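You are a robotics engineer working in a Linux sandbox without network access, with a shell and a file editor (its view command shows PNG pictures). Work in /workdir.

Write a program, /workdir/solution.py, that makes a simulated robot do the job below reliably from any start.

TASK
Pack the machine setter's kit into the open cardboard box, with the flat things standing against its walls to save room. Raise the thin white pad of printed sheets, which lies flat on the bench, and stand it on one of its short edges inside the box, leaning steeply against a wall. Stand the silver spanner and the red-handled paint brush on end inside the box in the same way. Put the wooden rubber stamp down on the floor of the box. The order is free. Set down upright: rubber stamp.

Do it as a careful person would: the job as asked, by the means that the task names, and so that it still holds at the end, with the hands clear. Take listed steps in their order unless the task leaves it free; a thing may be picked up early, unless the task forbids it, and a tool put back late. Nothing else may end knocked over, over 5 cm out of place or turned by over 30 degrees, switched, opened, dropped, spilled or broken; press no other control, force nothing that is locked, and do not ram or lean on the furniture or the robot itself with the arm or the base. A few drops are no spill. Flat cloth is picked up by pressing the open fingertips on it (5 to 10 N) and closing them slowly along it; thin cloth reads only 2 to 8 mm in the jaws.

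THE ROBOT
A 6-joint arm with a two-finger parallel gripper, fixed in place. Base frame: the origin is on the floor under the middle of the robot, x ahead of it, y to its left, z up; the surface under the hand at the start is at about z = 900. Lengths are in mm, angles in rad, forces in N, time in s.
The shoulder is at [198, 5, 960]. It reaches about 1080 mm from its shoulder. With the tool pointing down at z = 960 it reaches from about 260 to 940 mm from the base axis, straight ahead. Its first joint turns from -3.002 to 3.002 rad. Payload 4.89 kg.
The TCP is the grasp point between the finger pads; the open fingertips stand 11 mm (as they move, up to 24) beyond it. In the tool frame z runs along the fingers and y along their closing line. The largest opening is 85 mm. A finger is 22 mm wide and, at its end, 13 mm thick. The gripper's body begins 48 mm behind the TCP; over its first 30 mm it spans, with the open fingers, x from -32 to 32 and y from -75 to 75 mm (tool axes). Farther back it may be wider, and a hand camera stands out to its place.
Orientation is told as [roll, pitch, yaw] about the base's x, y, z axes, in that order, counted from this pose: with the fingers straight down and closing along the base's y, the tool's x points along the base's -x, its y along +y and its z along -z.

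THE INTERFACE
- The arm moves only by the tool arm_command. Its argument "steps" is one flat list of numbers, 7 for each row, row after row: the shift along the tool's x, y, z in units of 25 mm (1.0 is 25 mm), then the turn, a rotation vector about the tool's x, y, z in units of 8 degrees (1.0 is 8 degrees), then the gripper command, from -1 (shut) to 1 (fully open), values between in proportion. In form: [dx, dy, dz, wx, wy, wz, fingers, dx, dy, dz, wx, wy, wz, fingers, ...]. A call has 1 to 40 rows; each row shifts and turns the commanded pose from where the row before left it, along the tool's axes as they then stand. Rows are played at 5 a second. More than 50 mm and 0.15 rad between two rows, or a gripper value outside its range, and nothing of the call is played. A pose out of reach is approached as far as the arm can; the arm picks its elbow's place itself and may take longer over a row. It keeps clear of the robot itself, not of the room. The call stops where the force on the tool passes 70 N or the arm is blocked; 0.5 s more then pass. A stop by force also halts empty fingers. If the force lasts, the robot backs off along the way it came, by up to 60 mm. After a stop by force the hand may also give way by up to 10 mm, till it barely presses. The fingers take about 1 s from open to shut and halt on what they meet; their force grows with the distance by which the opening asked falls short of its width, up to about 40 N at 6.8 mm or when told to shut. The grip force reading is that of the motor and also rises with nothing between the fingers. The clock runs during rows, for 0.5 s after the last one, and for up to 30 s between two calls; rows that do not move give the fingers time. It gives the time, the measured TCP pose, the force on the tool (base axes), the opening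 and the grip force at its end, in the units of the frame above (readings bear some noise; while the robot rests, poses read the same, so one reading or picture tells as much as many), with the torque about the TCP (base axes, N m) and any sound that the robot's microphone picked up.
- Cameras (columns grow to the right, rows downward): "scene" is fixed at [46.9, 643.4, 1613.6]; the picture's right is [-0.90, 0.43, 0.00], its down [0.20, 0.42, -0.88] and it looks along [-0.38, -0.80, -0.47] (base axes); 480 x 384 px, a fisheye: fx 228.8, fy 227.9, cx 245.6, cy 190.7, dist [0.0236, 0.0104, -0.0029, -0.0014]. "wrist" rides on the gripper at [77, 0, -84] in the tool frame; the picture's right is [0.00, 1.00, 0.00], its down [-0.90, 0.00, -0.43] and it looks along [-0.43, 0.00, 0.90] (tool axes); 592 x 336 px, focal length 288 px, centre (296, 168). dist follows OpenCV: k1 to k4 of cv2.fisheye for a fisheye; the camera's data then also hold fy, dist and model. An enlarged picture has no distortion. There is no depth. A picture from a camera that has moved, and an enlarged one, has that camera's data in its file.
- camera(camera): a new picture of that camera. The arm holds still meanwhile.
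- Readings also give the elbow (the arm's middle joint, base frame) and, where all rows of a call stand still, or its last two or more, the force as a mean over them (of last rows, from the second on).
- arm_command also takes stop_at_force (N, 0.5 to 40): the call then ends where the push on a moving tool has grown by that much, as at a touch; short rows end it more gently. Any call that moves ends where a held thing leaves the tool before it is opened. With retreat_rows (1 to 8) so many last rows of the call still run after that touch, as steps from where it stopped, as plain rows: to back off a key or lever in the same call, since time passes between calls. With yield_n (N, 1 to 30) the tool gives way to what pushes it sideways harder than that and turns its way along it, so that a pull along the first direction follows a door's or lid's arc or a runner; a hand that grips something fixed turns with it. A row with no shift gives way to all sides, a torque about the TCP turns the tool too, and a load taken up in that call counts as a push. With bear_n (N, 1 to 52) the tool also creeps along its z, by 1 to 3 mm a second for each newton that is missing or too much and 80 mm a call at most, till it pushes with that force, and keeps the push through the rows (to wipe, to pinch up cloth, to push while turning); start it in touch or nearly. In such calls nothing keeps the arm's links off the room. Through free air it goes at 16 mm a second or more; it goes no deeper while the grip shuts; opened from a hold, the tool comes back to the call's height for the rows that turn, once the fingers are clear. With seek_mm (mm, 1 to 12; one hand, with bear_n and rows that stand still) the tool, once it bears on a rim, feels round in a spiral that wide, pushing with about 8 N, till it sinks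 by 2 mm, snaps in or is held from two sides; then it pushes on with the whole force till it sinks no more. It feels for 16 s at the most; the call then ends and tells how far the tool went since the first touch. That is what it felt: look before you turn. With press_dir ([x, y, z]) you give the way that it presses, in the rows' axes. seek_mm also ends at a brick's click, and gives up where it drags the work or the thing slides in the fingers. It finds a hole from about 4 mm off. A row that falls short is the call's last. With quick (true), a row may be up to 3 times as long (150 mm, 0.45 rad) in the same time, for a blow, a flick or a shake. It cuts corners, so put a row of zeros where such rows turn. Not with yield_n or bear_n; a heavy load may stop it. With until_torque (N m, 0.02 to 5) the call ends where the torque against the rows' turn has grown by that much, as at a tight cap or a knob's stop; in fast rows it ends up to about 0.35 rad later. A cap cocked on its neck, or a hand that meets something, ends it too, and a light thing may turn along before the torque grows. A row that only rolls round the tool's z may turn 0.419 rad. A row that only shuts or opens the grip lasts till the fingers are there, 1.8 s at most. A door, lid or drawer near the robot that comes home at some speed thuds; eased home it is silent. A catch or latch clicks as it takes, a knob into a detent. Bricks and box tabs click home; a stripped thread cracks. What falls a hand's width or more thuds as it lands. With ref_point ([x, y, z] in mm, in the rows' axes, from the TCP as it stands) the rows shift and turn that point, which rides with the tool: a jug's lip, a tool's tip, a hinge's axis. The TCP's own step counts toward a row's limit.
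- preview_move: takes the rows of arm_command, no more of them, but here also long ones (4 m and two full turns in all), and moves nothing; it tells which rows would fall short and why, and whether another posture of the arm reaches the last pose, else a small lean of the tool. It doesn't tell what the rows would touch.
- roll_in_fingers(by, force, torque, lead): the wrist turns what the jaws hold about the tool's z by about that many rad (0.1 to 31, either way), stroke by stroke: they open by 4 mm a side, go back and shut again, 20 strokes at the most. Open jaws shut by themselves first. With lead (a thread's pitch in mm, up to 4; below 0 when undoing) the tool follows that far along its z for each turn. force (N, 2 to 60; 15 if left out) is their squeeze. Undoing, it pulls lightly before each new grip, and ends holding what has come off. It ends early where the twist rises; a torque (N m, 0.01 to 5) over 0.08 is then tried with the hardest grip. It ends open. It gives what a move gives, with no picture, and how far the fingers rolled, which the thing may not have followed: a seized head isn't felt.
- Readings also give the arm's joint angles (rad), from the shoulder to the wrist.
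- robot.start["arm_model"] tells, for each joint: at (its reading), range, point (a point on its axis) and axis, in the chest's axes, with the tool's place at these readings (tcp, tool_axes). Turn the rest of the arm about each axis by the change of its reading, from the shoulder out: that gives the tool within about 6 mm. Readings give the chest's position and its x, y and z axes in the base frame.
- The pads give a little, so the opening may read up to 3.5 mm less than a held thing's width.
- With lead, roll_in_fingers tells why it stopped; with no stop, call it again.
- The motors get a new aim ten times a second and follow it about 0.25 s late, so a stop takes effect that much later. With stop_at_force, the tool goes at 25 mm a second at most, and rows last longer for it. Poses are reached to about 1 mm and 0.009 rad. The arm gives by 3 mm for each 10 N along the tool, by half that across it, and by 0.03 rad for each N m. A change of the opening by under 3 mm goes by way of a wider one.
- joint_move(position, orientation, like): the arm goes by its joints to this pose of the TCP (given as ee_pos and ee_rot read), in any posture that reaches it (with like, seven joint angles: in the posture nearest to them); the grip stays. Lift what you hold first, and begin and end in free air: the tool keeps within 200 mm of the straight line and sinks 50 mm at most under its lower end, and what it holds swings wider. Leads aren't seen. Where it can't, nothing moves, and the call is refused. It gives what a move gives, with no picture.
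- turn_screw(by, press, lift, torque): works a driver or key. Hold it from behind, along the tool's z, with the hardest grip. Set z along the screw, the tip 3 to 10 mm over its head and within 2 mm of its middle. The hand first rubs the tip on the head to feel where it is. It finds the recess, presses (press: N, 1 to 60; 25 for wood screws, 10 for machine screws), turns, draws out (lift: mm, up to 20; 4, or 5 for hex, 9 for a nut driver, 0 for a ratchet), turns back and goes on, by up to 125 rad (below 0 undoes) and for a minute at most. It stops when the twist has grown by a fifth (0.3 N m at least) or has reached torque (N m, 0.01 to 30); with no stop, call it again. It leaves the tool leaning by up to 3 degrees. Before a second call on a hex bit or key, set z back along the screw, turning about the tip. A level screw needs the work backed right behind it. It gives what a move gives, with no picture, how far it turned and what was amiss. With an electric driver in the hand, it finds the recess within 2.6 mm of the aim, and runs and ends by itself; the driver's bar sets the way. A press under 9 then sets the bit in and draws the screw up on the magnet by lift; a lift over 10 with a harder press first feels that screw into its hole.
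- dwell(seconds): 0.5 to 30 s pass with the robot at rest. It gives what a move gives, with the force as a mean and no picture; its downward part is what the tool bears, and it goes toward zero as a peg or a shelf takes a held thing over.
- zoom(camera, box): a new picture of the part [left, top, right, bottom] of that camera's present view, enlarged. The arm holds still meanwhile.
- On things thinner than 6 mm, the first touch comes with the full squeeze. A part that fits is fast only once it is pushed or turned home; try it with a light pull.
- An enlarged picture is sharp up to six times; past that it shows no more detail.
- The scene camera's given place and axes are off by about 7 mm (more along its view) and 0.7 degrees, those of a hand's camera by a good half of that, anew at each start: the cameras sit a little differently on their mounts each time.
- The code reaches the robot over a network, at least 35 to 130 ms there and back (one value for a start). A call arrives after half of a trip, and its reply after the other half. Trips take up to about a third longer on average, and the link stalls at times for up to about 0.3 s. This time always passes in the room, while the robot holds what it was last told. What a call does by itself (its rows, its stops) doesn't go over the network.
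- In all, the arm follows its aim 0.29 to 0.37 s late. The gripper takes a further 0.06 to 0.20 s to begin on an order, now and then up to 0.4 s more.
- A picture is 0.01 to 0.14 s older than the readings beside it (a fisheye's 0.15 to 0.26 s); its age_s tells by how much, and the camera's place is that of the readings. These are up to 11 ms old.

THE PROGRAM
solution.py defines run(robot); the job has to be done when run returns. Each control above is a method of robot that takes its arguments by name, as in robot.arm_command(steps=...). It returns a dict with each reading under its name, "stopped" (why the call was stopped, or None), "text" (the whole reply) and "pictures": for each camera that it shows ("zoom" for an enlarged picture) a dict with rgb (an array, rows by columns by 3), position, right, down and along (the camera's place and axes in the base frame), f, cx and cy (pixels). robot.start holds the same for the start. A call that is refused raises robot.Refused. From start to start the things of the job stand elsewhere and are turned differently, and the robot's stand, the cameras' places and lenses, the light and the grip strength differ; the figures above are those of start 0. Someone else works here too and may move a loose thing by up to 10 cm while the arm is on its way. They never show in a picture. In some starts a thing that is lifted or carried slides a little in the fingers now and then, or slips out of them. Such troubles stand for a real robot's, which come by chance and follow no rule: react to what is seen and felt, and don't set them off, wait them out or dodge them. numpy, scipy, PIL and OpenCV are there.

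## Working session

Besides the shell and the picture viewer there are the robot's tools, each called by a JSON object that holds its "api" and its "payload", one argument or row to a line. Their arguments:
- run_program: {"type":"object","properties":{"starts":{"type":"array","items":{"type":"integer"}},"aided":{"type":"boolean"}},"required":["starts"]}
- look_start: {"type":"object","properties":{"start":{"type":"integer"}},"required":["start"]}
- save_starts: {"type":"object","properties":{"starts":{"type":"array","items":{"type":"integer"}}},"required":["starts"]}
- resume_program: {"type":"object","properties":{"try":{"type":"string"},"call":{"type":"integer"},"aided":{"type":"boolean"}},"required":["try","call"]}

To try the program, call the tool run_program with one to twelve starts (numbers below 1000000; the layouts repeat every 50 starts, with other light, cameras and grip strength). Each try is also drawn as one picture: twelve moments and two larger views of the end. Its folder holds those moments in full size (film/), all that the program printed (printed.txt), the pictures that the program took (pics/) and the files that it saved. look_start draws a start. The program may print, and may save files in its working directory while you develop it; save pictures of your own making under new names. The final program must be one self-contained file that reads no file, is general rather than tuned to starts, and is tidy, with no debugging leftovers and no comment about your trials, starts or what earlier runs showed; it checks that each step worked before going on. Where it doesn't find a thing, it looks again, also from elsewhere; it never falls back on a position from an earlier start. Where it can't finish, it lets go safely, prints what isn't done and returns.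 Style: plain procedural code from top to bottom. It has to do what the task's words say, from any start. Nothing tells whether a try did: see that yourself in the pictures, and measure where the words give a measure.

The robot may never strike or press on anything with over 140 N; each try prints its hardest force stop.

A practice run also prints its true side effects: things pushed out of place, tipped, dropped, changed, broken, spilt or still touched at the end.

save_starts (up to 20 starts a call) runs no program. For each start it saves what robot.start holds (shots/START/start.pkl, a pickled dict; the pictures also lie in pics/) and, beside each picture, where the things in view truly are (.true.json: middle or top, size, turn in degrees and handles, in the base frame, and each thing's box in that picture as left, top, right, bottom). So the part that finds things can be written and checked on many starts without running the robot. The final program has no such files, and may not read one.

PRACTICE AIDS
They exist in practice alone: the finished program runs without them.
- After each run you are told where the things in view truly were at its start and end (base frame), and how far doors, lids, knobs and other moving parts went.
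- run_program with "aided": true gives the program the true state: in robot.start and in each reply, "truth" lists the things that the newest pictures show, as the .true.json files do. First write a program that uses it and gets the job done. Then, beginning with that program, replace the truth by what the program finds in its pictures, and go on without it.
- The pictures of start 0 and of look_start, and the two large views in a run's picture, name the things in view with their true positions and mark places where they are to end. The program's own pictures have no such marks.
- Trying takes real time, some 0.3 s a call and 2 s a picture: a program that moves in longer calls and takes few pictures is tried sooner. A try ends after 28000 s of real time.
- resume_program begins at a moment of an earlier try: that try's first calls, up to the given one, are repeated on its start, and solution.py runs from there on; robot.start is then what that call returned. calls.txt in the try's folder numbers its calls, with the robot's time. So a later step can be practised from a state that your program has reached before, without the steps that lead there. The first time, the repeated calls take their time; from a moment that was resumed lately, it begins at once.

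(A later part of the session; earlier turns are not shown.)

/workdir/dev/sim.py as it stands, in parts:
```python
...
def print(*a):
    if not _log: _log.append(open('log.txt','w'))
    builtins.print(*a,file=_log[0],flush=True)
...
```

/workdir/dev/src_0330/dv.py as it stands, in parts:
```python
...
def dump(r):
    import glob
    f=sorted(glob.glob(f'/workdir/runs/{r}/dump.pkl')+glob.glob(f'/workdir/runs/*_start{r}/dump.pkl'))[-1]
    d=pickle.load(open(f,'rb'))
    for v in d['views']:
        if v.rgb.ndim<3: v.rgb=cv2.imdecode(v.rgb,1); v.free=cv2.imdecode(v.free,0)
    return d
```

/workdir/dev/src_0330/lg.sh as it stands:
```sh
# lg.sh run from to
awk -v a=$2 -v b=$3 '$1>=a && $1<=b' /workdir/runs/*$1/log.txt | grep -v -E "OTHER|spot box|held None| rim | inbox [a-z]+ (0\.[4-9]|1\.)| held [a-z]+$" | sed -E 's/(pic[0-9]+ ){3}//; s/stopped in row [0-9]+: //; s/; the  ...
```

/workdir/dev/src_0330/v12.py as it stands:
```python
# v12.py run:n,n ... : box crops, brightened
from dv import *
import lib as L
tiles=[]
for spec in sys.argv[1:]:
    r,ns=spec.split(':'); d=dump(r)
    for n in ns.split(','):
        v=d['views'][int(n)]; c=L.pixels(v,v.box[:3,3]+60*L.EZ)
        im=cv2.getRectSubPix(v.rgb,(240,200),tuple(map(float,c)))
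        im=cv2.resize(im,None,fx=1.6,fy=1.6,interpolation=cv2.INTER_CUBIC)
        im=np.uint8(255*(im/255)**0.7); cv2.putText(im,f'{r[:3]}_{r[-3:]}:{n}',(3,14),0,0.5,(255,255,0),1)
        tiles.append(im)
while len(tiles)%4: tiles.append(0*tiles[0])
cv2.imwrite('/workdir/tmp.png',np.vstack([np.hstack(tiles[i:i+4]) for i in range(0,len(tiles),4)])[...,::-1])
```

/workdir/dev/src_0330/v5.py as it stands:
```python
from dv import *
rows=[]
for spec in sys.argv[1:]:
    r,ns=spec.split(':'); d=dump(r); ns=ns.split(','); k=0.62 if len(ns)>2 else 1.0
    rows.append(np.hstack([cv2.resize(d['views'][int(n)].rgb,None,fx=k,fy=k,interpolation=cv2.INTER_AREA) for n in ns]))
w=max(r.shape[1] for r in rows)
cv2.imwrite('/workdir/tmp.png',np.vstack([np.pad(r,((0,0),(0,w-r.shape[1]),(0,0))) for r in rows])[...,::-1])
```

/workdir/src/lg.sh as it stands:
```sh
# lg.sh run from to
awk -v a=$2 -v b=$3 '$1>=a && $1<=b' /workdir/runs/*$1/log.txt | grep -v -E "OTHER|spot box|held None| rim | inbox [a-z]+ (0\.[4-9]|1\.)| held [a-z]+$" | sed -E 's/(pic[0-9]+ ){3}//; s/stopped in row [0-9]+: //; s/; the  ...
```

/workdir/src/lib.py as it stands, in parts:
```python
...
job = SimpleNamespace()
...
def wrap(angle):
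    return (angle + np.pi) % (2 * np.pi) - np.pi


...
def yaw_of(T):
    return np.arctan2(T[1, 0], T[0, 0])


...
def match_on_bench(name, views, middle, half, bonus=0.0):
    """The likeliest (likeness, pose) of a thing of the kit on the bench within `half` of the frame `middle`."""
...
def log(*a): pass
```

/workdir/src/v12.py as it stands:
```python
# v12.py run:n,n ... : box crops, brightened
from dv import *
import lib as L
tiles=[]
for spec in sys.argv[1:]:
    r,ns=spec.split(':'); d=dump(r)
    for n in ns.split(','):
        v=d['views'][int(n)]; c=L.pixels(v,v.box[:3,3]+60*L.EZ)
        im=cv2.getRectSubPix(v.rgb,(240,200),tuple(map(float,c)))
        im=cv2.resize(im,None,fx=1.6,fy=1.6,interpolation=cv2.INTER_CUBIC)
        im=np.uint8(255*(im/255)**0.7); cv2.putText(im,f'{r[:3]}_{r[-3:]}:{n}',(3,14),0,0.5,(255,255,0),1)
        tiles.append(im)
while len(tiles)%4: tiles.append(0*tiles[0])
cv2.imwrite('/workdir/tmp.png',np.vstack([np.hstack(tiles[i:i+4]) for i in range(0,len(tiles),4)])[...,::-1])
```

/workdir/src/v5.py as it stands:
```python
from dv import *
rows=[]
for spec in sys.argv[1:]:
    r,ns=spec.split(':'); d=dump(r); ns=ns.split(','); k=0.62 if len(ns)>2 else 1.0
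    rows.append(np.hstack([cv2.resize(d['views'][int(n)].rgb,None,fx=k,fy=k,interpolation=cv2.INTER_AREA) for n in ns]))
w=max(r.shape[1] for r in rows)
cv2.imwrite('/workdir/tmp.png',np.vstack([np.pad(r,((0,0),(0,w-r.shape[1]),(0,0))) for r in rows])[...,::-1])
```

{"api": "run_program", "payload": {
  "starts": [153,154,155,156,157,158,159,160,161,162,163,164],
  "aided": true
}}

```text
start 153: the program ran to its end; ended at 1093 s after 416 calls; force stops 0; side effects: none; picture: runs/035_start153/film.png
truly, at the start (base frame, mm): pad of moulding recipe sheets middle [572.0, -300.0, 903.0], turned 26.0 degrees; open cardboard box middle [450.0, -531.0, 1000.0], turned 121.0 degrees; spanner middle [988.0, 198.0, 904.0], turned 89.0 degrees; paint brush middle [880.0, -90.0, 908.0], turned -41.0 degrees; rubber stamp middle [67.0, -803.0, 939.0], turned 179.0 degrees
truly, at the end (base frame, mm): pad of moulding recipe sheets middle [388.0, -445.0, 978.0], turned -59.0 degrees; open cardboard box middle [449.0, -531.0, 1000.0], turned 121.0 degrees; spanner middle [505.0, -621.0, 991.0], turned 121.0 degrees; paint brush middle [391.0, -570.0, 1013.0], turned 33.0 degrees; rubber stamp middle [451.0, -529.0, 945.0], turned 126.0 degrees; cup lid middle [343.0, -774.0, 1004.0], turned -130.0 degrees; plastic cup middle [343.0, -774.0, 953.0], turned -130.0 degrees; green belt on key middle [539.0, -751.0, 952.0], slid to -0.0 (shut 0.0, open 3.0); yellow reset key middle [599.0, -691.0, 952.0], slid to -0.0 (shut 0.0, open 3.0); red belt off key middle [504.0, -786.0, 952.0], slid to -0.0 (shut 0.0, open 3.0); blue find part key middle [634.0, -655.0, 952.0], slid to -0.0 (shut 0.0, open 3.0); feed handwheel middle [402.0, -889.0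, 1000.0], turned to -0.0 degrees (shut 0.0, open 360.0); red emergency stop button middle [566.0, -827.0, 968.0], slid to 0.0 (shut 0.0, open 6.0); red main switch middle [658.0, -735.0, 957.0], turned to 0.0 degrees (shut -90.0, open 0.0)
truly, parts that move: tester ram slides from 0 (shut) to 58 (open) mm: 0 at the start, 0 to 0 on the way, 0 at the end; kitchen scale tare button slides from 0 (shut) to 2 (open) mm: -0 at the start, -0 to -0 on the way, -0 at the end; green test key slides from 0 (shut) to 3 (open) mm: -0 at the start, -0 to -0 on the way, -0 at the end; white back key slides from 0 (shut) to 3 (open) mm: -0 at the start, -0 to -0 on the way, -0 at the end; black forward key slides from 0 (shut) to 3 (open) mm: -0 at the start, -0 to -0 on the way, -0 at the end; yellow reset key slides from 0 (shut) to 3 (open) mm: -0 at the start, -0 to -0 on the way, -0 at the end; green belt on key slides from 0 (shut) to 3 (open) mm: -0 at the start, -0 to -0 on the way, -0 at the end; blue find part key slides from 0 (shut) to 3 (open) mm: -0 at the start, -0 to -0 on the way, -0 at the end
  97.0 setback stamp the stamp slipped out of the fingers call38
 237.8 setback stamp the stamp slipped out of the fingers call100
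 467.7 setback pad the pad slipped out of the fingers call173
4 packed

start 154: the program ran to its end; ended at 372 s after 124 calls; force stops 0; side effects: none; picture: runs/035_start154/film.png
truly, at the start (base frame, mm): pad of moulding recipe sheets middle [509.0, 373.0, 903.0], turned 136.0 degrees; open cardboard box middle [535.0, 26.0, 1000.0], turned 83.0 degrees; spanner middle [419.0, 673.0, 904.0], turned 93.0 degrees; paint brush middle [653.0, 590.0, 908.0], turned -6.0 degrees; rubber stamp middle [498.0, -537.0, 939.0], turned 17.0 degrees; carton top [532.0, 24.0, 906.0], turned 83.0 degrees
truly, at the end (base frame, mm): pad of moulding recipe sheets middle [517.0, -85.0, 978.0], turned -97.0 degrees; open cardboard box middle [535.0, 23.0, 1000.0], turned 83.0 degrees; spanner middle [605.0, 5.0, 991.0], turned 169.0 degrees; paint brush middle [543.0, 121.0, 1013.0], turned -96.0 degrees; rubber stamp middle [535.0, 22.0, 945.0], turned -97.0 degrees; cup lid middle [710.0, -263.0, 1004.0], turned -85.0 degrees
truly, parts that move: tester ram slides from 0 (shut) to 58 (open) mm: 0 at the start, 0 to 0 on the way, 0 at the end; kitchen scale tare button slides from 0 (shut) to 2 (open) mm: -0 at the start, -0 to -0 on the way, -0 at the end; green test key slides from 0 (shut) to 3 (open) mm: -0 at the start, -0 to -0 on the way, -0 at the end; feed handwheel turns from 0 (shut) to 360 (open) degrees: -0 at the start, -0 to -0 on the way, -0 at the end; blue find part key slides from 0 (shut) to 3 (open) mm: -0 at the start, -0 to -0 on the way, -0 at the end; yellow reset key slides from 0 (shut) to 3 (open) mm: -0 at the start, -0 to -0 on the way, -0 at the end; green belt on key slides from 0 (shut) to 3 (open)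 mm: -0 at the start, -0 to -0 on the way, -0 at the end; red belt off key slides from 0 (shut) to 3 (open) mm: -0 at the start, -0 to -0 on the way, -0 at the end
4 packed

start 155: the program ran to its end; ended at 411 s after 128 calls; force stops 0; side effects: none; picture: runs/035_start155/film.png
truly, at the start (base frame, mm): pad of moulding recipe sheets middle [393.0, 352.0, 903.0], turned 12.0 degrees; open cardboard box middle [460.0, -73.0, 1000.0], turned -166.0 degrees; spanner middle [415.0, 782.0, 904.0], turned 42.0 degrees; paint brush middle [594.0, 400.0, 908.0], turned -44.0 degrees; rubber stamp middle [360.0, -635.0, 939.0], turned 132.0 degrees; plastic cup middle [609.0, 170.0, 953.0], turned -105.0 degrees
truly, at the end (base frame, mm): pad of moulding recipe sheets middle [359.0, -104.0, 978.0], turned 14.0 degrees; open cardboard box middle [460.0, -73.0, 1000.0], turned -166.0 degrees; spanner middle [564.0, -50.0, 991.0], turned -164.0 degrees; paint brush middle [477.0, 0.0, 1013.0], turned -74.0 degrees; rubber stamp middle [444.0, -80.0, 945.0], turned -29.0 degrees; carton top [462.0, -75.0, 906.0], turned -166.0 degrees; cup lid middle [584.0, -305.0, 1004.0], turned -85.0 degrees
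truly, parts that move: blue find part key slides from 0 (shut) to 3 (open) mm: -0 at the start, -0 to -0 on the way, -0 at the end; black forward key slides from 0 (shut) to 3 (open) mm: -0 at the start, -0 to -0 on the way, -0 at the end; yellow reset key slides from 0 (shut) to 3 (open) mm: -0 at the start, -0 to -0 on the way, -0 at the end; tester ram slides from 0 (shut) to 58 (open) mm: 0 at the start, 0 to 0 on the way, 0 at the end; kitchen scale tare button slides from 0 (shut) to 2 (open) mm: -0 at the start, -0 to -0 on the way, -0 at the end; blue air valve turns from 0 (shut) to 90 (open) degrees: 0 at the start, 0 to 0 on the way, 0 at the end; green test key slides from 0 (shut) to 3 (open) mm: -0 at the start, -0 to -0 on the way, -0 at the end; feed handwheel turns from 0 (shut) to 360 (open) degrees: -0 at the start, -0 to -0 on the way, -0 at the end
4 packed

start 156: the program ran to its end; ended at 571 s after 205 calls; force stops 0; side effects: none; picture: runs/035_start156/film.png
truly, at the start (base frame, mm): pad of moulding recipe sheets middle [555.0, -111.0, 903.0], turned 90.0 degrees; open cardboard box middle [320.0, -383.0, 1000.0], turned 132.0 degrees; spanner middle [985.0, 280.0, 904.0], turned 107.0 degrees; paint brush middle [731.0, 84.0, 908.0], turned 163.0 degrees; rubber stamp middle [25.0, -760.0, 939.0], turned 23.0 degrees; carton top [320.0, -386.0, 906.0], turned 132.0 degrees
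truly, at the end (base frame, mm): pad of moulding recipe sheets middle [393.0, -469.0, 978.0], turned -48.0 degrees; open cardboard box middle [322.0, -384.0, 1000.0], turned 132.0 degrees; spanner middle [268.0, -438.0, 991.0], turned 46.0 degrees; paint brush middle [255.0, -312.0, 1013.0], turned -48.0 degrees; rubber stamp middle [321.0, -386.0, 945.0], turned 115.0 degrees
truly, parts that move: tester ram slides from 0 (shut) to 58 (open) mm: 0 at the start, 0 to 0 on the way, 0 at the end; kitchen scale tare button slides from 0 (shut) to 2 (open) mm: -0 at the start, -0 to -0 on the way, -0 at the end; green test key slides from 0 (shut) to 3 (open) mm: -0 at the start, -0 to -0 on the way, -0 at the end; blue air valve turns from 0 (shut) to 90 (open) degrees: 0 at the start, 0 to 0 on the way, 0 at the end; feed handwheel turns from 0 (shut) to 360 (open) degrees: -0 at the start, -0 to -0 on the way, -0 at the end; red belt off key slides from 0 (shut) to 3 (open) mm: -0 at the start, -0 to -0 on the way, -0 at the end; green belt on key slides from 0 (shut) to 3 (open) mm: -0 at the start, -0 to -0 on the way, -0 at the end; yellow reset key slides from 0 (shut) to 3 (open) mm: -0 at the start, -0 to -0 on the way, -0 at the end
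4 packed

start 157: the program ran to its end; ended at 775 s after 249 calls; force stops 0; side effects: none; picture: runs/035_start157/film.png
truly, at the start (base frame, mm): pad of moulding recipe sheets middle [480.0, -272.0, 903.0], turned 112.0 degrees; open cardboard box middle [369.0, -515.0, 1000.0], turned -45.0 degrees; spanner middle [950.0, 134.0, 904.0], turned 51.0 degrees; paint brush middle [680.0, -16.0, 908.0], turned -135.0 degrees; rubber stamp middle [61.0, -810.0, 939.0], turned 29.0 degrees; carton top [370.0, -511.0, 906.0], turned -45.0 degrees
truly, at the end (base frame, mm): pad of moulding recipe sheets middle [301.0, -426.0, 978.0], turned 135.0 degrees; open cardboard box middle [369.0, -515.0, 1000.0], turned -45.0 degrees; spanner middle [316.0, -566.0, 991.0], turned 45.0 degrees; paint brush middle [410.0, -619.0, 1006.0], turned 58.0 degrees; rubber stamp middle [370.0, -512.0, 945.0], turned -48.0 degrees; carton top [370.0, -512.0, 906.0], turned -45.0 degrees; plastic cup middle [642.0, -472.0, 953.0], turned -150.0 degrees; blue find part key middle [564.0, -655.0, 952.0], slid to -0.0 (shut 0.0, open 3.0); black forward key middle [599.0, -620.0, 952.0], slid to -0.0 (shut 0.0, open 3.0); yellow reset key middle [528.0, -691.0, 952.0], slid to -0.0 (shut 0.0, open 3.0)
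truly, parts that move: tester ram slides from 0 (shut) to 58 (open) mm: 0 at the start, 0 to 0 on the way, 0 at the end; kitchen scale tare button slides from 0 (shut) to 2 (open) mm: -0 at the start, -0 to -0 on the way, -0 at the end; green test key slides from 0 (shut) to 3 (open) mm: -0 at the start, -0 to -0 on the way, -0 at the end; yellow reset key slides from 0 (shut) to 3 (open) mm: -0 at the start, -0 to -0 on the way, -0 at the end; green belt on key slides from 0 (shut) to 3 (open) mm: -0 at the start, -0 to -0 on the way, -0 at the end; blue find part key slides from 0 (shut) to 3 (open) mm: -0 at the start, -0 to -0 on the way, -0 at the end; feed handwheel turns from 0 (shut) to 360 (open) degrees: -0 at the start, -0 to -0 on the way, -0 at the end; red belt off key slides from 0 (shut) to 3 (open) mm: -0 at the start, -0 to -0 on the way, -0 at the end
Not done: the brush is not packed (the hand has no room to take the brush).
 199.0 setback brush the brush slipped out of the fingers call67
 215.6 setback brush the hand has no room to take the brush call78
 246.8 setback brush the hand has no room to take the brush call89
 279.5 setback brush the hand has no room to take the brush call100
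 311.3 setback brush the hand has no room to take the brush call111
 417.4 setback pad the pad slipped out of the fingers call132
 534.0 setback pad the pad slipped out of the fingers call167
 590.6 setback pad the pad slipped out of the fingers call189
 671.6 setback pad the pad slipped out of the fingers call215
3 packed

start 158: the program ran to its end; ended at 450 s after 154 calls; force stops 0; side effects: none; picture: runs/035_start158/film.png
truly, at the start (base frame, mm): pad of moulding recipe sheets middle [460.0, 155.0, 903.0], turned 46.0 degrees; open cardboard box middle [535.0, -108.0, 1000.0], turned 18.0 degrees; spanner middle [414.0, 664.0, 904.0], turned -178.0 degrees; paint brush middle [419.0, 385.0, 908.0], turned 12.0 degrees; rubber stamp middle [392.0, -562.0, 939.0], turned 112.0 degrees
truly, at the end (base frame, mm): pad of moulding recipe sheets middle [427.0, -144.0, 978.0], turned 18.0 degrees; open cardboard box middle [532.0, -109.0, 1000.0], turned 18.0 degrees; spanner middle [505.0, -36.0, 991.0], turned -74.0 degrees; paint brush middle [622.0, -76.0, 1013.0], turned -162.0 degrees; rubber stamp middle [529.0, -109.0, 945.0], turned 19.0 degrees; plastic cup middle [648.0, 120.0, 953.0], turned -105.0 degrees; cup lid middle [623.0, -355.0, 1004.0], turned -85.0 degrees
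truly, parts that move: white back key slides from 0 (shut) to 3 (open) mm: -0 at the start, -0 to -0 on the way, -0 at the end; black forward key slides from 0 (shut) to 3 (open) mm: -0 at the start, -0 to -0 on the way, -0 at the end; blue find part key slides from 0 (shut) to 3 (open) mm: -0 at the start, -0 to -0 on the way, -0 at the end; tester ram slides from 0 (shut) to 58 (open) mm: 0 at the start, 0 to 0 on the way, 0 at the end; kitchen scale tare button slides from 0 (shut) to 2 (open) mm: -0 at the start, -0 to -0 on the way, -0 at the end; green test key slides from 0 (shut) to 3 (open) mm: -0 at the start, -0 to -0 on the way, -0 at the end; feed handwheel turns from 0 (shut) to 360 (open) degrees: -0 at the start, -0 to -0 on the way, -0 at the end; red main switch turns from -90 (shut) to 0 (open) degrees: 0 at the start, 0 to 0 on the way, 0 at the end
4 packed

start 159: the program ran to its end; ended at 684 s after 227 calls; force stops 0; side effects: none; picture: runs/035_start159/film.png
truly, at the start (base frame, mm): pad of moulding recipe sheets middle [285.0, 594.0, 903.0], turned 84.0 degrees; open cardboard box middle [548.0, 421.0, 1000.0], turned 59.0 degrees; spanner middle [90.0, 912.0, 904.0], turned -136.0 degrees; paint brush middle [-19.0, 792.0, 908.0], turned -42.0 degrees; rubber stamp middle [1006.0, 288.0, 939.0], turned 139.0 degrees
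truly, at the end (base frame, mm): pad of moulding recipe sheets middle [495.0, 321.0, 978.0], turned 59.0 degrees; open cardboard box middle [546.0, 418.0, 1000.0], turned 59.0 degrees; spanner middle [477.0, 456.0, 991.0], turned -30.0 degrees; paint brush middle [593.0, 505.0, 1013.0], turned -122.0 degrees; rubber stamp middle [549.0, 418.0, 945.0], turned 63.0 degrees; plastic cup middle [463.0, 647.0, 953.0], turned -60.0 degrees; yellow reset key middle [691.0, 599.0, 952.0], slid to -0.0 (shut 0.0, open 3.0); blue find part key middle [655.0, 635.0, 952.0], slid to -0.0 (shut 0.0, open 3.0)
truly, parts that move: tester ram slides from 0 (shut) to 58 (open) mm: 0 at the start, 0 to 0 on the way, 0 at the end; green test key slides from 0 (shut) to 3 (open) mm: -0 at the start, -0 to -0 on the way, -0 at the end; feed handwheel turns from 0 (shut) to 360 (open) degrees: -0 at the start, -0 to -0 on the way, -0 at the end; green belt on key slides from 0 (shut) to 3 (open) mm: -0 at the start, -0 to -0 on the way, -0 at the end; red belt off key slides from 0 (shut) to 3 (open) mm: -0 at the start, -0 to -0 on the way, -0 at the end; red emergency stop button slides from 0 (shut) to 6 (open) mm: 0 at the start, 0 to 0 on the way, 0 at the end; tenth drag chain link turns from 0 (shut) to 30 (open) degrees: 30.3 at the start, 30.3 to 30.3 on the way, 30.3 at the end; top drawer slides from 0 (shut) to 360 (open) mm: 0 at the start, 0 to 0 on the way, 0 at the end
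 208.0 setback brush the brush slipped out of the fingers call72
 390.8 setback pad the pad slipped out of the fingers call134
 473.5 setback pad the pad slipped out of the fingers call158
4 packed

start 160: the program ran to its end; ended at 1029 s after 350 calls; force stops 0; side effects: none; picture: runs/035_start160/film.png
truly, at the start (base frame, mm): pad of moulding recipe sheets middle [441.0, 452.0, 903.0], turned 105.0 degrees; open cardboard box middle [543.0, -3.0, 1000.0], turned 0.0 degrees; spanner middle [495.0, 773.0, 904.0], turned -67.0 degrees; paint brush middle [658.0, 489.0, 908.0], turned -66.0 degrees; rubber stamp middle [447.0, -474.0, 939.0], turned -120.0 degrees
truly, at the end (base frame, mm): pad of moulding recipe sheets middle [434.0, 1.0, 978.0], turned 180.0 degrees; open cardboard box middle [544.0, -3.0, 1000.0], turned 0.0 degrees; spanner middle [648.0, 0.0, 991.0], turned -176.0 degrees; paint brush middle [547.0, -74.0, 1014.0], turned 86.0 degrees; rubber stamp middle [534.0, 33.0, 945.0], turned 33.0 degrees; carton top [542.0, 0.0, 906.0], turned 0.0 degrees; plastic cup middle [706.0, 220.0, 953.0], turned -105.0 degrees
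truly, parts that move: tester ram slides from 0 (shut) to 58 (open) mm: 0 at the start, 0 to 0 on the way, 0 at the end; green test key slides from 0 (shut) to 3 (open) mm: -0 at the start, -0 to -0 on the way, -0 at the end; kitchen scale tare button slides from 0 (shut) to 2 (open) mm: -0 at the start, -0 to -0 on the way, -0 at the end; feed handwheel turns from 0 (shut) to 360 (open) degrees: -0 at the start, -0 to -0 on the way, -0 at the end; red emergency stop button slides from 0 (shut) to 6 (open) mm: 0 at the start, 0 to 0 on the way, 0 at the end; red main switch turns from -90 (shut) to 0 (open) degrees: 0 at the start, 0 to 0 on the way, 0 at the end; blue air valve turns from 0 (shut) to 90 (open) degrees: 0 at the start, 0 to 0 on the way, 0 at the end; top drawer slides from 0 (shut) to 360 (open) mm: 0 at the start, 0 to 0 on the way, 0 at the end
 100.6 setback stamp the stamp slipped out of the fingers call42
 239.5 setback brush the brush slipped out of the fingers call92
 319.6 setback brush the brush slipped out of the fingers call123
 669.0 setback brush the brush slipped out of the fingers call225
 863.4 setback pad the pad slipped out of the fingers call290
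 957.7 setback spanner the spanner slipped out of the fingers call325
4 packed

start 161: the program ran to its end; ended at 424 s after 149 calls; force stops 0; side effects: none; picture: runs/035_start161/film.png
truly, at the start (base frame, mm): pad of moulding recipe sheets middle [563.0, -213.0, 903.0], turned -97.0 degrees; open cardboard box middle [491.0, -516.0, 1000.0], turned 49.0 degrees; spanner middle [861.0, 45.0, 904.0], turned -32.0 degrees; paint brush middle [842.0, -98.0, 908.0], turned -55.0 degrees; rubber stamp middle [161.0, -753.0, 939.0], turned 166.0 degrees
truly, at the end (base frame, mm): pad of moulding recipe sheets middle [565.0, -433.0, 978.0], turned -131.0 degrees; open cardboard box middle [494.0, -513.0, 1000.0], turned 49.0 degrees; spanner middle [550.0, -561.0, 991.0], turned 139.0 degrees; paint brush middle [429.0, -591.0, 1013.0], turned 49.0 degrees; rubber stamp middle [493.0, -514.0, 945.0], turned 47.0 degrees; cup lid middle [398.0, -759.0, 1004.0], turned -130.0 degrees
truly, parts that move: tester ram slides from 0 (shut) to 58 (open) mm: 0 at the start, 0 to 0 on the way, 0 at the end; green test key slides from 0 (shut) to 3 (open) mm: -0 at the start, -0 to -0 on the way, -0 at the end; black forward key slides from 0 (shut) to 3 (open) mm: -0 at the start, -0 to -0 on the way, -0 at the end; blue find part key slides from 0 (shut) to 3 (open) mm: -0 at the start, -0 to -0 on the way, -0 at the end; red belt off key slides from 0 (shut) to 3 (open) mm: -0 at the start, -0 to -0 on the way, -0 at the end; feed handwheel turns from 0 (shut) to 360 (open) degrees: -0 at the start, -0 to -0 on the way, -0 at the end; green belt on key slides from 0 (shut) to 3 (open) mm: -0 at the start, -0 to -0 on the way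, -0 at the end; red emergency stop button slides from 0 (shut) to 6 (open) mm: 0 at the start, 0 to 0 on the way, 0 at the end
4 packed

start 162: the program ran to its end; ended at 674 s after 249 calls; force stops 0; side effects: none; picture: runs/035_start162/film.png
truly, at the start (base frame, mm): pad of moulding recipe sheets middle [467.0, 181.0, 903.0], turned 132.0 degrees; open cardboard box middle [549.0, -129.0, 1000.0], turned -10.0 degrees; spanner middle [455.0, 765.0, 904.0], turned -63.0 degrees; paint brush middle [589.0, 398.0, 908.0], turned -160.0 degrees; rubber stamp middle [386.0, -607.0, 939.0], turned -54.0 degrees; carton top [547.0, -126.0, 906.0], turned -10.0 degrees
truly, at the end (base frame, mm): pad of moulding recipe sheets middle [441.0, -110.0, 978.0], turned 170.0 degrees; open cardboard box middle [548.0, -129.0, 1000.0], turned -10.0 degrees; spanner middle [562.0, -52.0, 991.0], turned -100.0 degrees; paint brush middle [642.0, -144.0, 1013.0], turned 168.0 degrees; rubber stamp middle [549.0, -129.0, 945.0], turned 175.0 degrees; plastic cup middle [685.0, 76.0, 953.0], turned -105.0 degrees
truly, parts that move: black forward key slides from 0 (shut) to 3 (open) mm: -0 at the start, -0 to -0 on the way, -0 at the end; white back key slides from 0 (shut) to 3 (open) mm: -0 at the start, -0 to -0 on the way, -0 at the end; blue find part key slides from 0 (shut) to 3 (open) mm: -0 at the start, -0 to -0 on the way, -0 at the end; tester ram slides from 0 (shut) to 58 (open) mm: 0 at the start, 0 to 0 on the way, 0 at the end; kitchen scale tare button slides from 0 (shut) to 2 (open) mm: -0 at the start, -0 to -0 on the way, -0 at the end; blue air valve turns from 0 (shut) to 90 (open) degrees: 0 at the start,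 0 to 0 on the way, 0 at the end; green test key slides from 0 (shut) to 3 (open) mm: -0 at the start, -0 to -0 on the way, -0 at the end; yellow reset key slides from 0 (shut) to 3 (open) mm: -0 at the start, -0 to -0 on the way, -0 at the end
 161.7 setback brush the brush slipped out of the fingers call60
 453.4 setback spanner the spanner slipped out of the fingers call164
 555.0 setback spanner the spanner slipped out of the fingers call212
4 packed

start 163: the program ran to its end; ended at 396 s after 139 calls; force stops 0; side effects: none; picture: runs/035_start163/film.png
truly, at the start (base frame, mm): pad of moulding recipe sheets middle [505.0, 292.0, 903.0], turned -41.0 degrees; open cardboard box middle [603.0, -16.0, 1000.0], turned -12.0 degrees; spanner middle [468.0, 648.0, 904.0], turned -31.0 degrees; paint brush middle [524.0, 477.0, 908.0], turned 178.0 degrees; rubber stamp middle [479.0, -523.0, 939.0], turned 55.0 degrees; carton top [602.0, -13.0, 906.0], turned -12.0 degrees
truly, at the end (base frame, mm): pad of moulding recipe sheets middle [709.0, -37.0, 978.0], turned 168.0 degrees; open cardboard box middle [605.0, -16.0, 1000.0], turned -12.0 degrees; spanner middle [652.0, 58.0, 992.0], turned -102.0 degrees; paint brush middle [589.0, -76.0, 1012.0], turned 76.0 degrees; rubber stamp middle [604.0, -10.0, 945.0], turned 166.0 degrees; plastic cup middle [735.0, 205.0, 953.0], turned -105.0 degrees
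truly, parts that move: tester ram slides from 0 (shut) to 58 (open) mm: 0 at the start, 0 to 0 on the way, 0 at the end; kitchen scale tare button slides from 0 (shut) to 2 (open) mm: -0 at the start, -0 to -0 on the way, -0 at the end; blue air valve turns from 0 (shut) to 90 (open) degrees: 0 at the start, 0 to 0 on the way, 0 at the end; green test key slides from 0 (shut) to 3 (open) mm: -0 at the start, -0 to -0 on the way, -0 at the end; feed handwheel turns from 0 (shut) to 360 (open) degrees: -0 at the start, -0 to -0 on the way, -0 at the end; red main switch turns from -90 (shut) to 0 (open) degrees: 0 at the start, 0 to 0 on the way, 0 at the end; top drawer slides from 0 (shut) to 360 (open) mm: 0 at the start, 0 to 0 on the way, 0 at the end; middle drawer slides from 0 (shut) to 360 (open) mm: 0 at the start, 0 to 0 on the way, 0 at the end
4 packed

start 164: the program ran to its end; ended at 367 s after 116 calls; force stops 0; side effects: none; picture: runs/035_start164/film.png
truly, at the start (base frame, mm): pad of moulding recipe sheets middle [614.0, -49.0, 903.0], turned 124.0 degrees; open cardboard box middle [325.0, -378.0, 1000.0], turned -139.0 degrees; spanner middle [874.0, 270.0, 904.0], turned 81.0 degrees; paint brush middle [759.0, 76.0, 908.0], turned -57.0 degrees; rubber stamp middle [119.0, -643.0, 939.0], turned 28.0 degrees; carton top [329.0, -378.0, 906.0], turned -139.0 degrees; cup lid middle [264.0, -624.0, 1004.0], turned -130.0 degrees; plastic cup middle [264.0, -624.0, 953.0], turned -130.0 degrees; plastic cup middle [193.0, -688.0, 953.0], turned -110.0 degrees
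truly, at the end (base frame, mm): pad of moulding recipe sheets middle [414.0, -308.0, 978.0], turned 41.0 degrees; open cardboard box middle [327.0, -376.0, 1000.0], turned -139.0 degrees; spanner middle [282.0, -322.0, 990.0], turned -44.0 degrees; paint brush middle [257.0, -446.0, 1013.0], turned 43.0 degrees; rubber stamp middle [337.0, -376.0, 945.0], turned -135.0 degrees; carton top [330.0, -377.0, 906.0], turned -139.0 degrees; cup lid middle [264.0, -624.0, 1004.0], turned -130.0 degrees; plastic cup middle [264.0, -624.0, 953.0], turned -130.0 degrees
truly, parts that move: tester ram slides from 0 (shut) to 58 (open) mm: 0 at the start, 0 to 0 on the way, 0 at the end; kitchen scale tare button slides from 0 (shut) to 2 (open) mm: -0 at the start, -0 to -0 on the way, -0 at the end; green test key slides from 0 (shut) to 3 (open) mm: -0 at the start, -0 to -0 on the way, -0 at the end; blue air valve turns from 0 (shut) to 90 (open) degrees: 0 at the start, 0 to 0 on the way, 0 at the end; feed handwheel turns from 0 (shut) to 360 (open) degrees: -0 at the start, -0 to -0 on the way, -0 at the end; red belt off key slides from 0 (shut) to 3 (open) mm: -0 at the start, -0 to -0 on the way, -0 at the end; green belt on key slides from 0 (shut) to 3 (open) mm: -0 at the start, -0 to -0 on the way, -0 at the end; yellow reset key slides from 0 (shut) to 3 (open) mm: -0 at the start, -0 to -0 on the way, -0 at the end
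4 packed
```

```bash
cd /workdir/src; python st.py 035 | grep -E "^035" | cut -c1-260; sh lg.sh 035_start157 150 230 170; python v12.py 035_start157:$(grep -m1 "deep brush" /workdir/runs/035_start157/log.txt | grep -o "pic[0-9]*" | head -4 | sed 's/pic//' | paste -sd,)
```

```text
035_start153 1092.7 st:ta st:ta st:sh st:ta br:ta pa:sl pa:sl pa:pi pa:sl pa:pi sp:sl sp:sl sp:sl sp:sl sp:sl sp:sl sp:sl sp:sl sp:sl sp:sl sp:sl sp:ta  pad: 73 906 1049 spanner: 75 905 1076 brush: 74 904 1121 stamp: 0 906 984
035_start154 372.1 st:ta br:ta pa:sl pa:pi sp:ta  pad: 74 906 1050 spanner: 76 905 1076 brush: 75 904 1122 stamp: 0 906 984
035_start155 410.4 st:ta br:ta pa:sl pa:pi sp:ta  pad: 106 906 1050 spanner: 75 905 1076 brush: 75 904 1122 stamp: 0 906 984
035_start156 571.2 st:ta br:sh br:ta pa:sl pa:sl pa:pi sp:sl sp:sl sp:sl sp:sl sp:sl sp:ta  pad: 106 906 1050 spanner: 75 905 1076 brush: 76 905 1122 stamp: 0 906 984
035_start157 774.5 st:ta br:ta br:ta br:No br:No br:No br:No pa:sl pa:pi pa:sl pa:pi pa:sl pa:pi pa:sl pa:pi sp:ta  pad: 105 906 1050 spanner: 77 906 1077 brush: 64 903 1108 stamp: 0 906 984
035_start158 449.7 st:ta br:sh br:ta pa:sl pa:pi sp:sh sp:ta  pad: 105 906 1050 spanner: 76 905 1076 brush: 74 904 1121 stamp: 0 906 984
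035_start159 684.3 st:sh st:ta br:sh br:sh br:ta pa:sl pa:pi pa:sl pa:pi pa:sl pa:pi sp:sh sp:ta  pad: 106 906 1050 spanner: 76 906 1077 brush: 76 905 1122 stamp: 0 906 984
035_start160 1029.0 st:ta st:sh st:ta br:ta br:sh br:sh br:ta br:dr br:dr br:dr br:dr br:sh br:ta br:sh br:ta pa:sl pa:pi sp:sh sp:ta sp:ta  pad: 106 906 1050 spanner: 77 905 1077 brush: 78 905 1123 stamp: 0 906 984
035_start161 423.4 st:ta br:ta pa:sl pa:sl pa:sl pa:pi sp:ta  pad: 105 906 1050 spanner: 77 906 1077 brush: 75 904 1122 stamp: 0 906 984
035_start162 673.8 st:ta br:sh br:ta pa:sl pa:sl pa:sl pa:pi sp:sh sp:ta sp:ta sp:ta  pad: 107 906 1050 spanner: 76 906 1076 brush: 74 904 1121 stamp: 0 906 984
035_start163 395.8 st:ta br:ta pa:sl pa:sl pa:pi sp:ta  pad: 106 906 1050 spanner: 79 906 1078 brush: 72 904 1119 stamp: 0 906 984
035_start164 366.8 st:ta br:ta pa:sl pa:pi sp:ta  pad: 106 906 1050 spanner: 74 905 1075 brush: 76 905 1122 stamp: 0 906 984
 155 shut 0.10 27.34
 155 miss True 3.35 [0.0, -0.2, -0.4]
 160 MOVED brush [680. -16. 908.] -135.00 -> [621. -85. 908.] -132.00 tilt 0 pic17
 160 spot brush 0.42 [672.0 -18.8 908.5 y54.7] err [-83.3 -6.4] -173.3 tilt 0 pic17
 164 spot brush 0.87 [617.1 -89.5 908.5 y-132.3] err [5.9 0.1] -0.3 tilt 0 pic18
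 164 move brush take call56
 169 spot brush 0.80 [620.4 -83.6 908.5 y-132.6] err [-0.6 -1.4] -0.6 tilt 0 pic19
 176 touch 0.09
 181 shut 30.70 27.34
 184 grip 0.74 [-0.7 1. 1.6 -1.6] 4.26 pic20 inhand [46.7 -0.5 64.6] model [46.8 0.4 65.1] tilt 0 model 0
 199 call67 STOP the held thing left the tool [] rows 34 p [435.4, -579.7, 1320.1] w 0.0 held brush since 18.0
 199 call67 SLIP brush [47.2 -1.2 65.1] -> [166.6 -45. 266.6] w 0.0 tilt 64 since 18.0 z 1320.1
 199 setback brush the brush slipped out of the fingers call67
 205 MOVED brush [620. -84. 976.] -133.00 -> [ 410. -619. 1006.] 58.00 tilt 64 pic21
 215 deep brush 0.69 [406.8 -618.8 1008.1 y59.1] pic25 err [-1.5 2.9] 1.1 tilt 64 my 62 dz 2 pic25
 215 move brush None call78
 215 setback brush the hand has no room to take the brush call78
```

View /workdir/tmp.png

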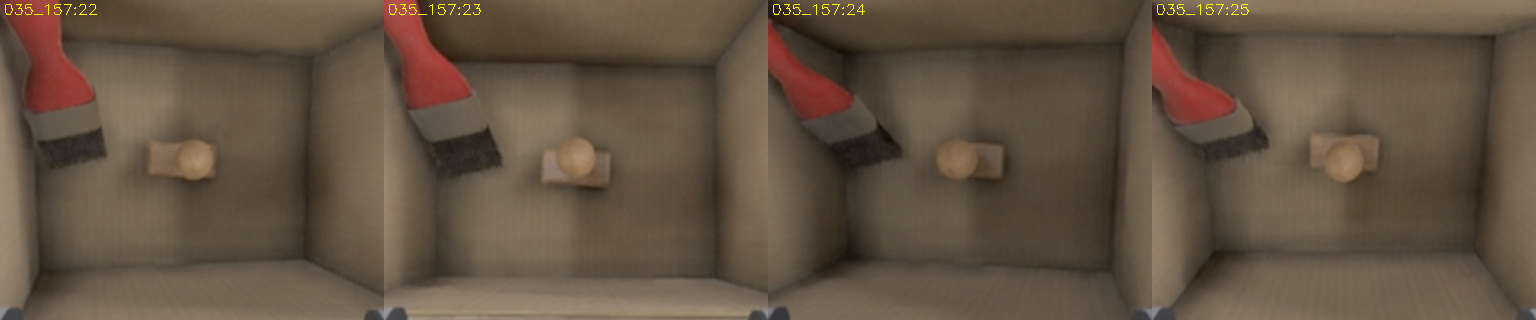

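```bash
cd /workdir/src; sh lg.sh 035_start153 600 800 150 | grep -v pressed; echo; sh lg.sh 035_start156 330 520 150| grep -v pressed;  python v5.py 035_start153:$(grep "pressed spanner" /workdir/runs/035_start153/log.txt | grep -o "pic[0-9]*" | head -4 | sed 's/pic//' | paste -sd,) 035_start156:$(grep "pressed spanner" /workdir/runs/035_start156/log.txt | grep -o "pic[0-9]*" | head -4 | sed 's/pic//' | paste -sd,)
```

```text
 604 spot pad 0.68 [652.8 6.9 903.0 y135.1] err [-1.5 -0.2] -179.9 tilt 180 pic87
 624 shut 6.10 6
 650 over pic88 inhand [ 3.2 -0.1 75.6] model [ 0. 0. 73.5] tilt 82 model 98 call245
 663 floor True 2.53
 674 MOVED pad [ 396. -457. 1205.] -60.00 -> [ 388. -445. 978.] -59.00 tilt 73 pic89
 674 move spanner slide call253
 685 spot spanner 1.07 [989.9 194.2 904.5 y89.7] err [-3.8 -1.9] 0.7 tilt 1 pic90
 695 touch 1.00
 702 MOVED spanner [988. 197. 904.] 89.00 -> [946. 165. 904.] 91.00 tilt 1 pic92
 702 spot spanner 0.72 [947.5 161.6 904.5 y90.7] err [-3.5 -1.5] -0.3 tilt 1 pic92
 712 spot spanner 0.90 [945.6 164.4 904.5 y90.8] err [-0.6 0.4] -0.2 tilt 1 pic93
 712 move spanner slide call266
 721 spot spanner 1.08 [948.5 161.8 904.5 y91.4] err [-3.3 -2.5] 0.4 tilt 1 pic94
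 728 touch 0.41
 735 MOVED spanner [946. 165. 904.] 91.00 -> [949. 165. 904.] 90.00 tilt 1 pic96
 735 spot spanner 0.90 [950.1 161.5 904.5 y89.3] err [-3.5 -1.1] -0.7 tilt 1 pic96
 744 spot spanner 0.84 [948.4 163.7 904.5 y89.1] err [-1.3 0.6] -0.9 tilt 1 pic97
 744 move spanner slide call278
 753 spot spanner 1.09 [950.9 161.1 904.5 y90.2] err [-3.9 -1.9] 0.2 tilt 1 pic98
 761 touch 0.55
 768 spot spanner 0.92 [950.3 161.3 904.5 y89.2] err [-3.7 -1.3] -0.8 tilt 1 pic100
 776 spot spanner 0.84 [947.7 164.6 904.5 y89.3] err [-0.4 1.3] -0.7 tilt 1 pic101
 776 move spanner slide call291
 785 spot spanner 1.10 [951.1 161.4 904.5 y90.0] err [-3.6 -2.1] -0.0 tilt 1 pic102
 791 touch 0.91
 798 spot spanner 0.89 [950.1 161.1 904.5 y89.1] err [-3.9 -2.1] -0.9 tilt 1 pic104

 330 floor True -0.27
 345 MOVED pad [ 382. -457. 1206.] -51.00 -> [ 393. -469. 978.] -48.00 tilt 106 pic33
 345 MOVED box [ 320. -383. 1000.] 132.00 -> [ 322. -385. 1000.] 132.00 tilt 0 pic33
 345 MOVED brush [ 253. -310. 1013.] -48.00 -> [ 255. -312. 1013.] -48.00 tilt 76 pic33
 345 move spanner slide call123
 358 spot spanner 1.03 [988.3 278.8 904.5 y107.3] err [-2.1 -2.8] 0.3 tilt 1 pic34
 367 touch 0.86
 375 MOVED spanner [985. 280. 904.] 107.00 -> [939. 229. 904.] 98.00 tilt 1 pic36
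 375 spot spanner 0.64 [941.7 226.8 904.5 y97.7] err [-2.5 -2.4] -0.3 tilt 1 pic36
 385 spot spanner 0.85 [940.3 227.7 904.5 y97.6] err [-1.4 -1.1] -0.4 tilt 1 pic37
 385 move spanner slide call136
 398 spot spanner 1.05 [942.4 227.7 904.5 y98.3] err [-1.8 -3.2] 0.3 tilt 1 pic38
 405 touch 0.03
 411 spot spanner 1.07 [943.1 226.4 904.5 y95.9] err [-1.9 -2.9] -0.1 tilt 1 pic40
 411 move spanner slide call146
 418 spot spanner 1.04 [943.1 226.5 904.5 y96.4] err [-1.8 -3. ] 0.4 tilt 1 pic41
 426 touch 0.75
 432 spot spanner 1.06 [942.9 225.6 904.5 y95.3] err [-1.7 -2.7] 0.3 tilt 1 pic43
 432 move spanner slide call157
 439 spot spanner 1.07 [943.2 226.0 904.5 y95.8] err [-1.3 -3.1] 0.8 tilt 1 pic44
 447 touch 0.73
 455 spot spanner 0.65 [941.9 225.1 904.5 y93.8] err [-2.1 -2.7] -0.2 tilt 1 pic46
 465 spot spanner 0.83 [940.0 225.8 904.5 y94.0] err [-1.3 -0.9] 0.0 tilt 1 pic47
 465 move spanner slide call170
 476 spot spanner 1.10 [942.3 225.7 904.5 y94.6] err [-1.5 -3.2] 0.6 tilt 1 pic48
 485 touch -0.03
 492 MOVED spanner [939. 227. 904.] 94.00 -> [933. 225. 904.] 93.00 tilt 1 pic50
 492 spot spanner 0.60 [935.9 223.2 904.5 y91.6] err [-2. -2.8] -1.4 tilt 1 pic50
 500 spot spanner 0.96 [933.2 223.8 904.5 y92.5] err [-1.2 -0.2] -0.5 tilt 1 pic51
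 500 move spanner take call183
 508 spot spanner 1.07 [934.1 223.4 904.5 y92.8] err [-1.7 -1. ] -0.2 tilt 1 pic52
 516 touch -0.04
```

View /workdir/tmp.png

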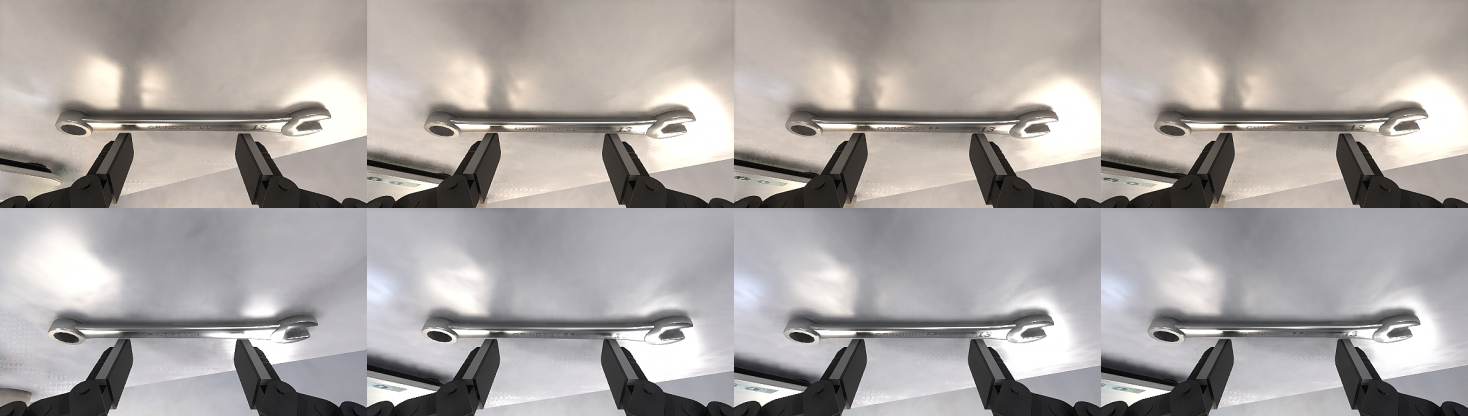

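```bash
cd /workdir/src; for s in 161 162 163; do grep -E "move pad|spot pad|MOVED pad|touch|STOP" /workdir/runs/035_start$s/log.txt | awk '/move pad slide/{f=1} f{print} /move pad pinch/{exit}' | cut -c1-120; echo; done; cat > q.py <<'EOF'
from dv import *
from lib import *
import glob,re
for f in sorted(glob.glob('/workdir/runs/035*/log.txt')):
    r=f.split('/')[3]; ns=re.findall(r'pressed (\w+) pic(\d+)',open(f).read())
    d=dump(r); job.__dict__.update(d['job']); o=r
    for name,n in ns:
        v=d['views'][int(n)]; job.box=v.box; job.held=None; last=v.things[name]
        l,T=match_on_bench(name,[v],last,(60,60),0.08)
        o+=f" |{name[:2]}{n} {l:.2f} "+('' if T is None else f"{np.linalg.norm(T[:2,3]-last[:2,3]):.0f}/{np.degrees(wrap(2*(yaw_of(T)-yaw_of(last))))/2:.0f}")+f" t{np.linalg.norm(last[:2,3]-v.tr[name]['centre'][:2]) if name in v.tr else -1:.0f}"
    print(o)
EOF
python q.py
```

```text
 193.2 move pad slide call70
 207.6 spot pad 0.94 [564.7 -211.9 903.0 y-98.0] err [-1.3  1.5] -1.0 tilt 0 pic24
 214.8 touch 0.12
 222.1 call80 STOP stopped in row 1: the held thing left the tool; the commanded pose is now the measured one [] rows 1 
 225.7 MOVED pad [ 563. -213.  903.] -97.00 -> [ 516. -132.  903.] -44.00 tilt 0 pic26
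 225.7 spot pad 0.89 [516.1 -131.0 903.0 y-44.8] err [-0.6  0.8] -0.8 tilt 0 pic26
 225.7 move pad slide call83
 228.8 spot pad 0.95 [516.2 -130.7 903.0 y-45.0] err [-0.7  1. ] -1.0 tilt 0 pic27
 236.0 touch 0.07
 239.8 call92 STOP stopped in row 1: the held thing left the tool; the commanded pose is now the measured one [] rows 1 
 243.3 spot pad 0.90 [515.9 -130.0 903.0 y-44.5] err [-0.7  0.7] -0.5 tilt 0 pic29
 243.3 move pad slide call95
 246.4 spot pad 0.96 [515.7 -129.6 903.0 y-44.6] err [-1.2  0.8] -0.6 tilt 0 pic30
 253.8 touch 0.15
 257.5 call104 STOP stopped in row 1: the held thing left the tool; the commanded pose is now the measured one [] rows 1
 261.0 spot pad 0.90 [516.7 -128.4 903.0 y-45.2] err [-0.6  1.6] -0.2 tilt 0 pic32
 261.0 move pad pinch call107

 229.8 move pad slide call85
 238.7 spot pad 0.93 [467.5 177.8 903.0 y131.0] err [-2.7  1.8] -1.0 tilt 0 pic28
 246.5 touch -0.08
 253.8 call94 STOP stopped in row 1: the held thing left the tool; the commanded pose is now the measured one [] rows 1 
 257.4 MOVED pad [467. 181. 903.] 132.00 -> [352. 270. 903.] -179.00 tilt 0 pic30
 257.4 spot pad 0.92 [353.0 268.0 903.0 y-179.7] err [-0.9  2. ] -0.7 tilt 0 pic30
 257.4 move pad slide call97
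 260.8 spot pad 0.92 [353.4 268.0 903.0 y-179.7] err [-1.4  2. ] -0.7 tilt 0 pic31
 268.5 touch 0.08
 272.3 call106 STOP stopped in row 1: the held thing left the tool; the commanded pose is now the measured one [] rows 1
 275.7 spot pad 0.92 [353.8 271.0 903.0 y-179.2] err [-0.8  2. ] -0.2 tilt 0 pic33
 275.7 move pad slide call109
 279.3 spot pad 0.91 [354.1 271.7 903.0 y-178.5] err [-1.1  1.3] 0.5 tilt 0 pic34
 286.4 touch -0.09
 290.3 call118 STOP stopped in row 1: the held thing left the tool; the commanded pose is now the measured one [] rows 1
 293.9 spot pad 0.92 [354.9 271.3 903.0 y-179.9] err [-0.9  1.7] 0.1 tilt 0 pic36
 293.9 move pad pinch call121

 194.8 move pad slide call72
 206.5 spot pad 0.81 [504.8 294.0 903.0 y-41.1] err [-1.5  1.4] -0.1 tilt 0 pic26
 213.3 touch 0.05
 213.3 MOVED pad [505. 292. 903.] -41.00 -> [554. 270. 903.] -42.00 tilt 0 pic27
 220.6 call81 STOP stopped in row 1: the held thing left the tool; the commanded pose is now the measured one [] rows 1 
 224.1 MOVED pad [554. 270. 903.] -42.00 -> [458. 301. 903.] -1.00 tilt 0 pic28
 224.1 spot pad 0.79 [457.8 303.1 903.0 y-1.4] err [-0.2  2.1] -0.4 tilt 0 pic28
 227.0 spot pad 0.69 [457.6 303.2 903.0 y-1.4] err [-0.4  2.1] -0.4 tilt 0 pic29
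 227.0 move pad slide call86
 231.9 spot pad 0.92 [457.1 303.1 903.0 y-1.4] err [-0.9  2.1] -0.4 tilt 0 pic30
 239.4 touch -0.09
 244.2 call95 STOP stopped in row 1: the held thing left the tool; the commanded pose is now the measured one [] rows 1 
 247.8 MOVED pad [458. 301. 903.] -1.00 -> [408. 286. 903.] 0.00 tilt 0 pic32
 247.8 spot pad 0.78 [406.2 288.2 903.0 y-0.3] err [-1.8  2.2] -0.3 tilt 0 pic32
 247.8 move pad pinch call98

035_start153 |pa57 0.87 1/-0 t2 |pa85 0.61 5/0 t2 |sp91 0.58 8/-5 t3 |sp95 0.58 7/-5 t4 |sp99 0.59 8/-5 t4 |sp103 0.58 8/-4 t4 |sp107 0.58 6/-4 t4 |sp111 0.60 7/-5 t4 |sp114 0.59 7/-5 t4 |sp118 0.59 7/-4 t4 |sp122 0.58 6/-5 t4 |sp126 0.58 8/-4 t4 |sp130 0.59 7/-5 t4
035_start154 |pa27 0.93 3/0 t2
035_start155 |pa28 0.93 1/-1 t2
035_start156 |pa25 0.58 62/-4 t63 |pa29 0.65 6/0 t3 |sp35 0.53 12/-4 t4 |sp39 0.58 7/-5 t4 |sp42 0.58 7/-5 t3 |sp45 0.58 8/-5 t3 |sp49 0.57 8/-5 t4
035_start157 |pa42 0.91 0/0 t1 |pa53 0.49 1/-1 t1 |pa58 0.93 1/0 t1 |pa63 0.91 1/-1 t1
035_start158 |pa28 0.94 0/0 t2
035_start159 |pa32 0.93 2/-2 t2 |pa37 0.93 3/2 t2 |pa42 0.93 2/0 t2
035_start160 |pa69 0.88 0/-0 t1
035_start161 |pa25 0.88 1/-0 t2 |pa28 0.92 1/-0 t1 |pa31 0.92 2/-1 t1
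035_start162 |pa29 0.92 1/0 t3 |pa32 0.91 2/0 t5 |pa35 0.91 1/-1 t2
035_start163 |pa27 0.96 55/-2 t55 |pa31 0.93 3/-1 t2
035_start164 |pa23 0.96 2/0 t3
```

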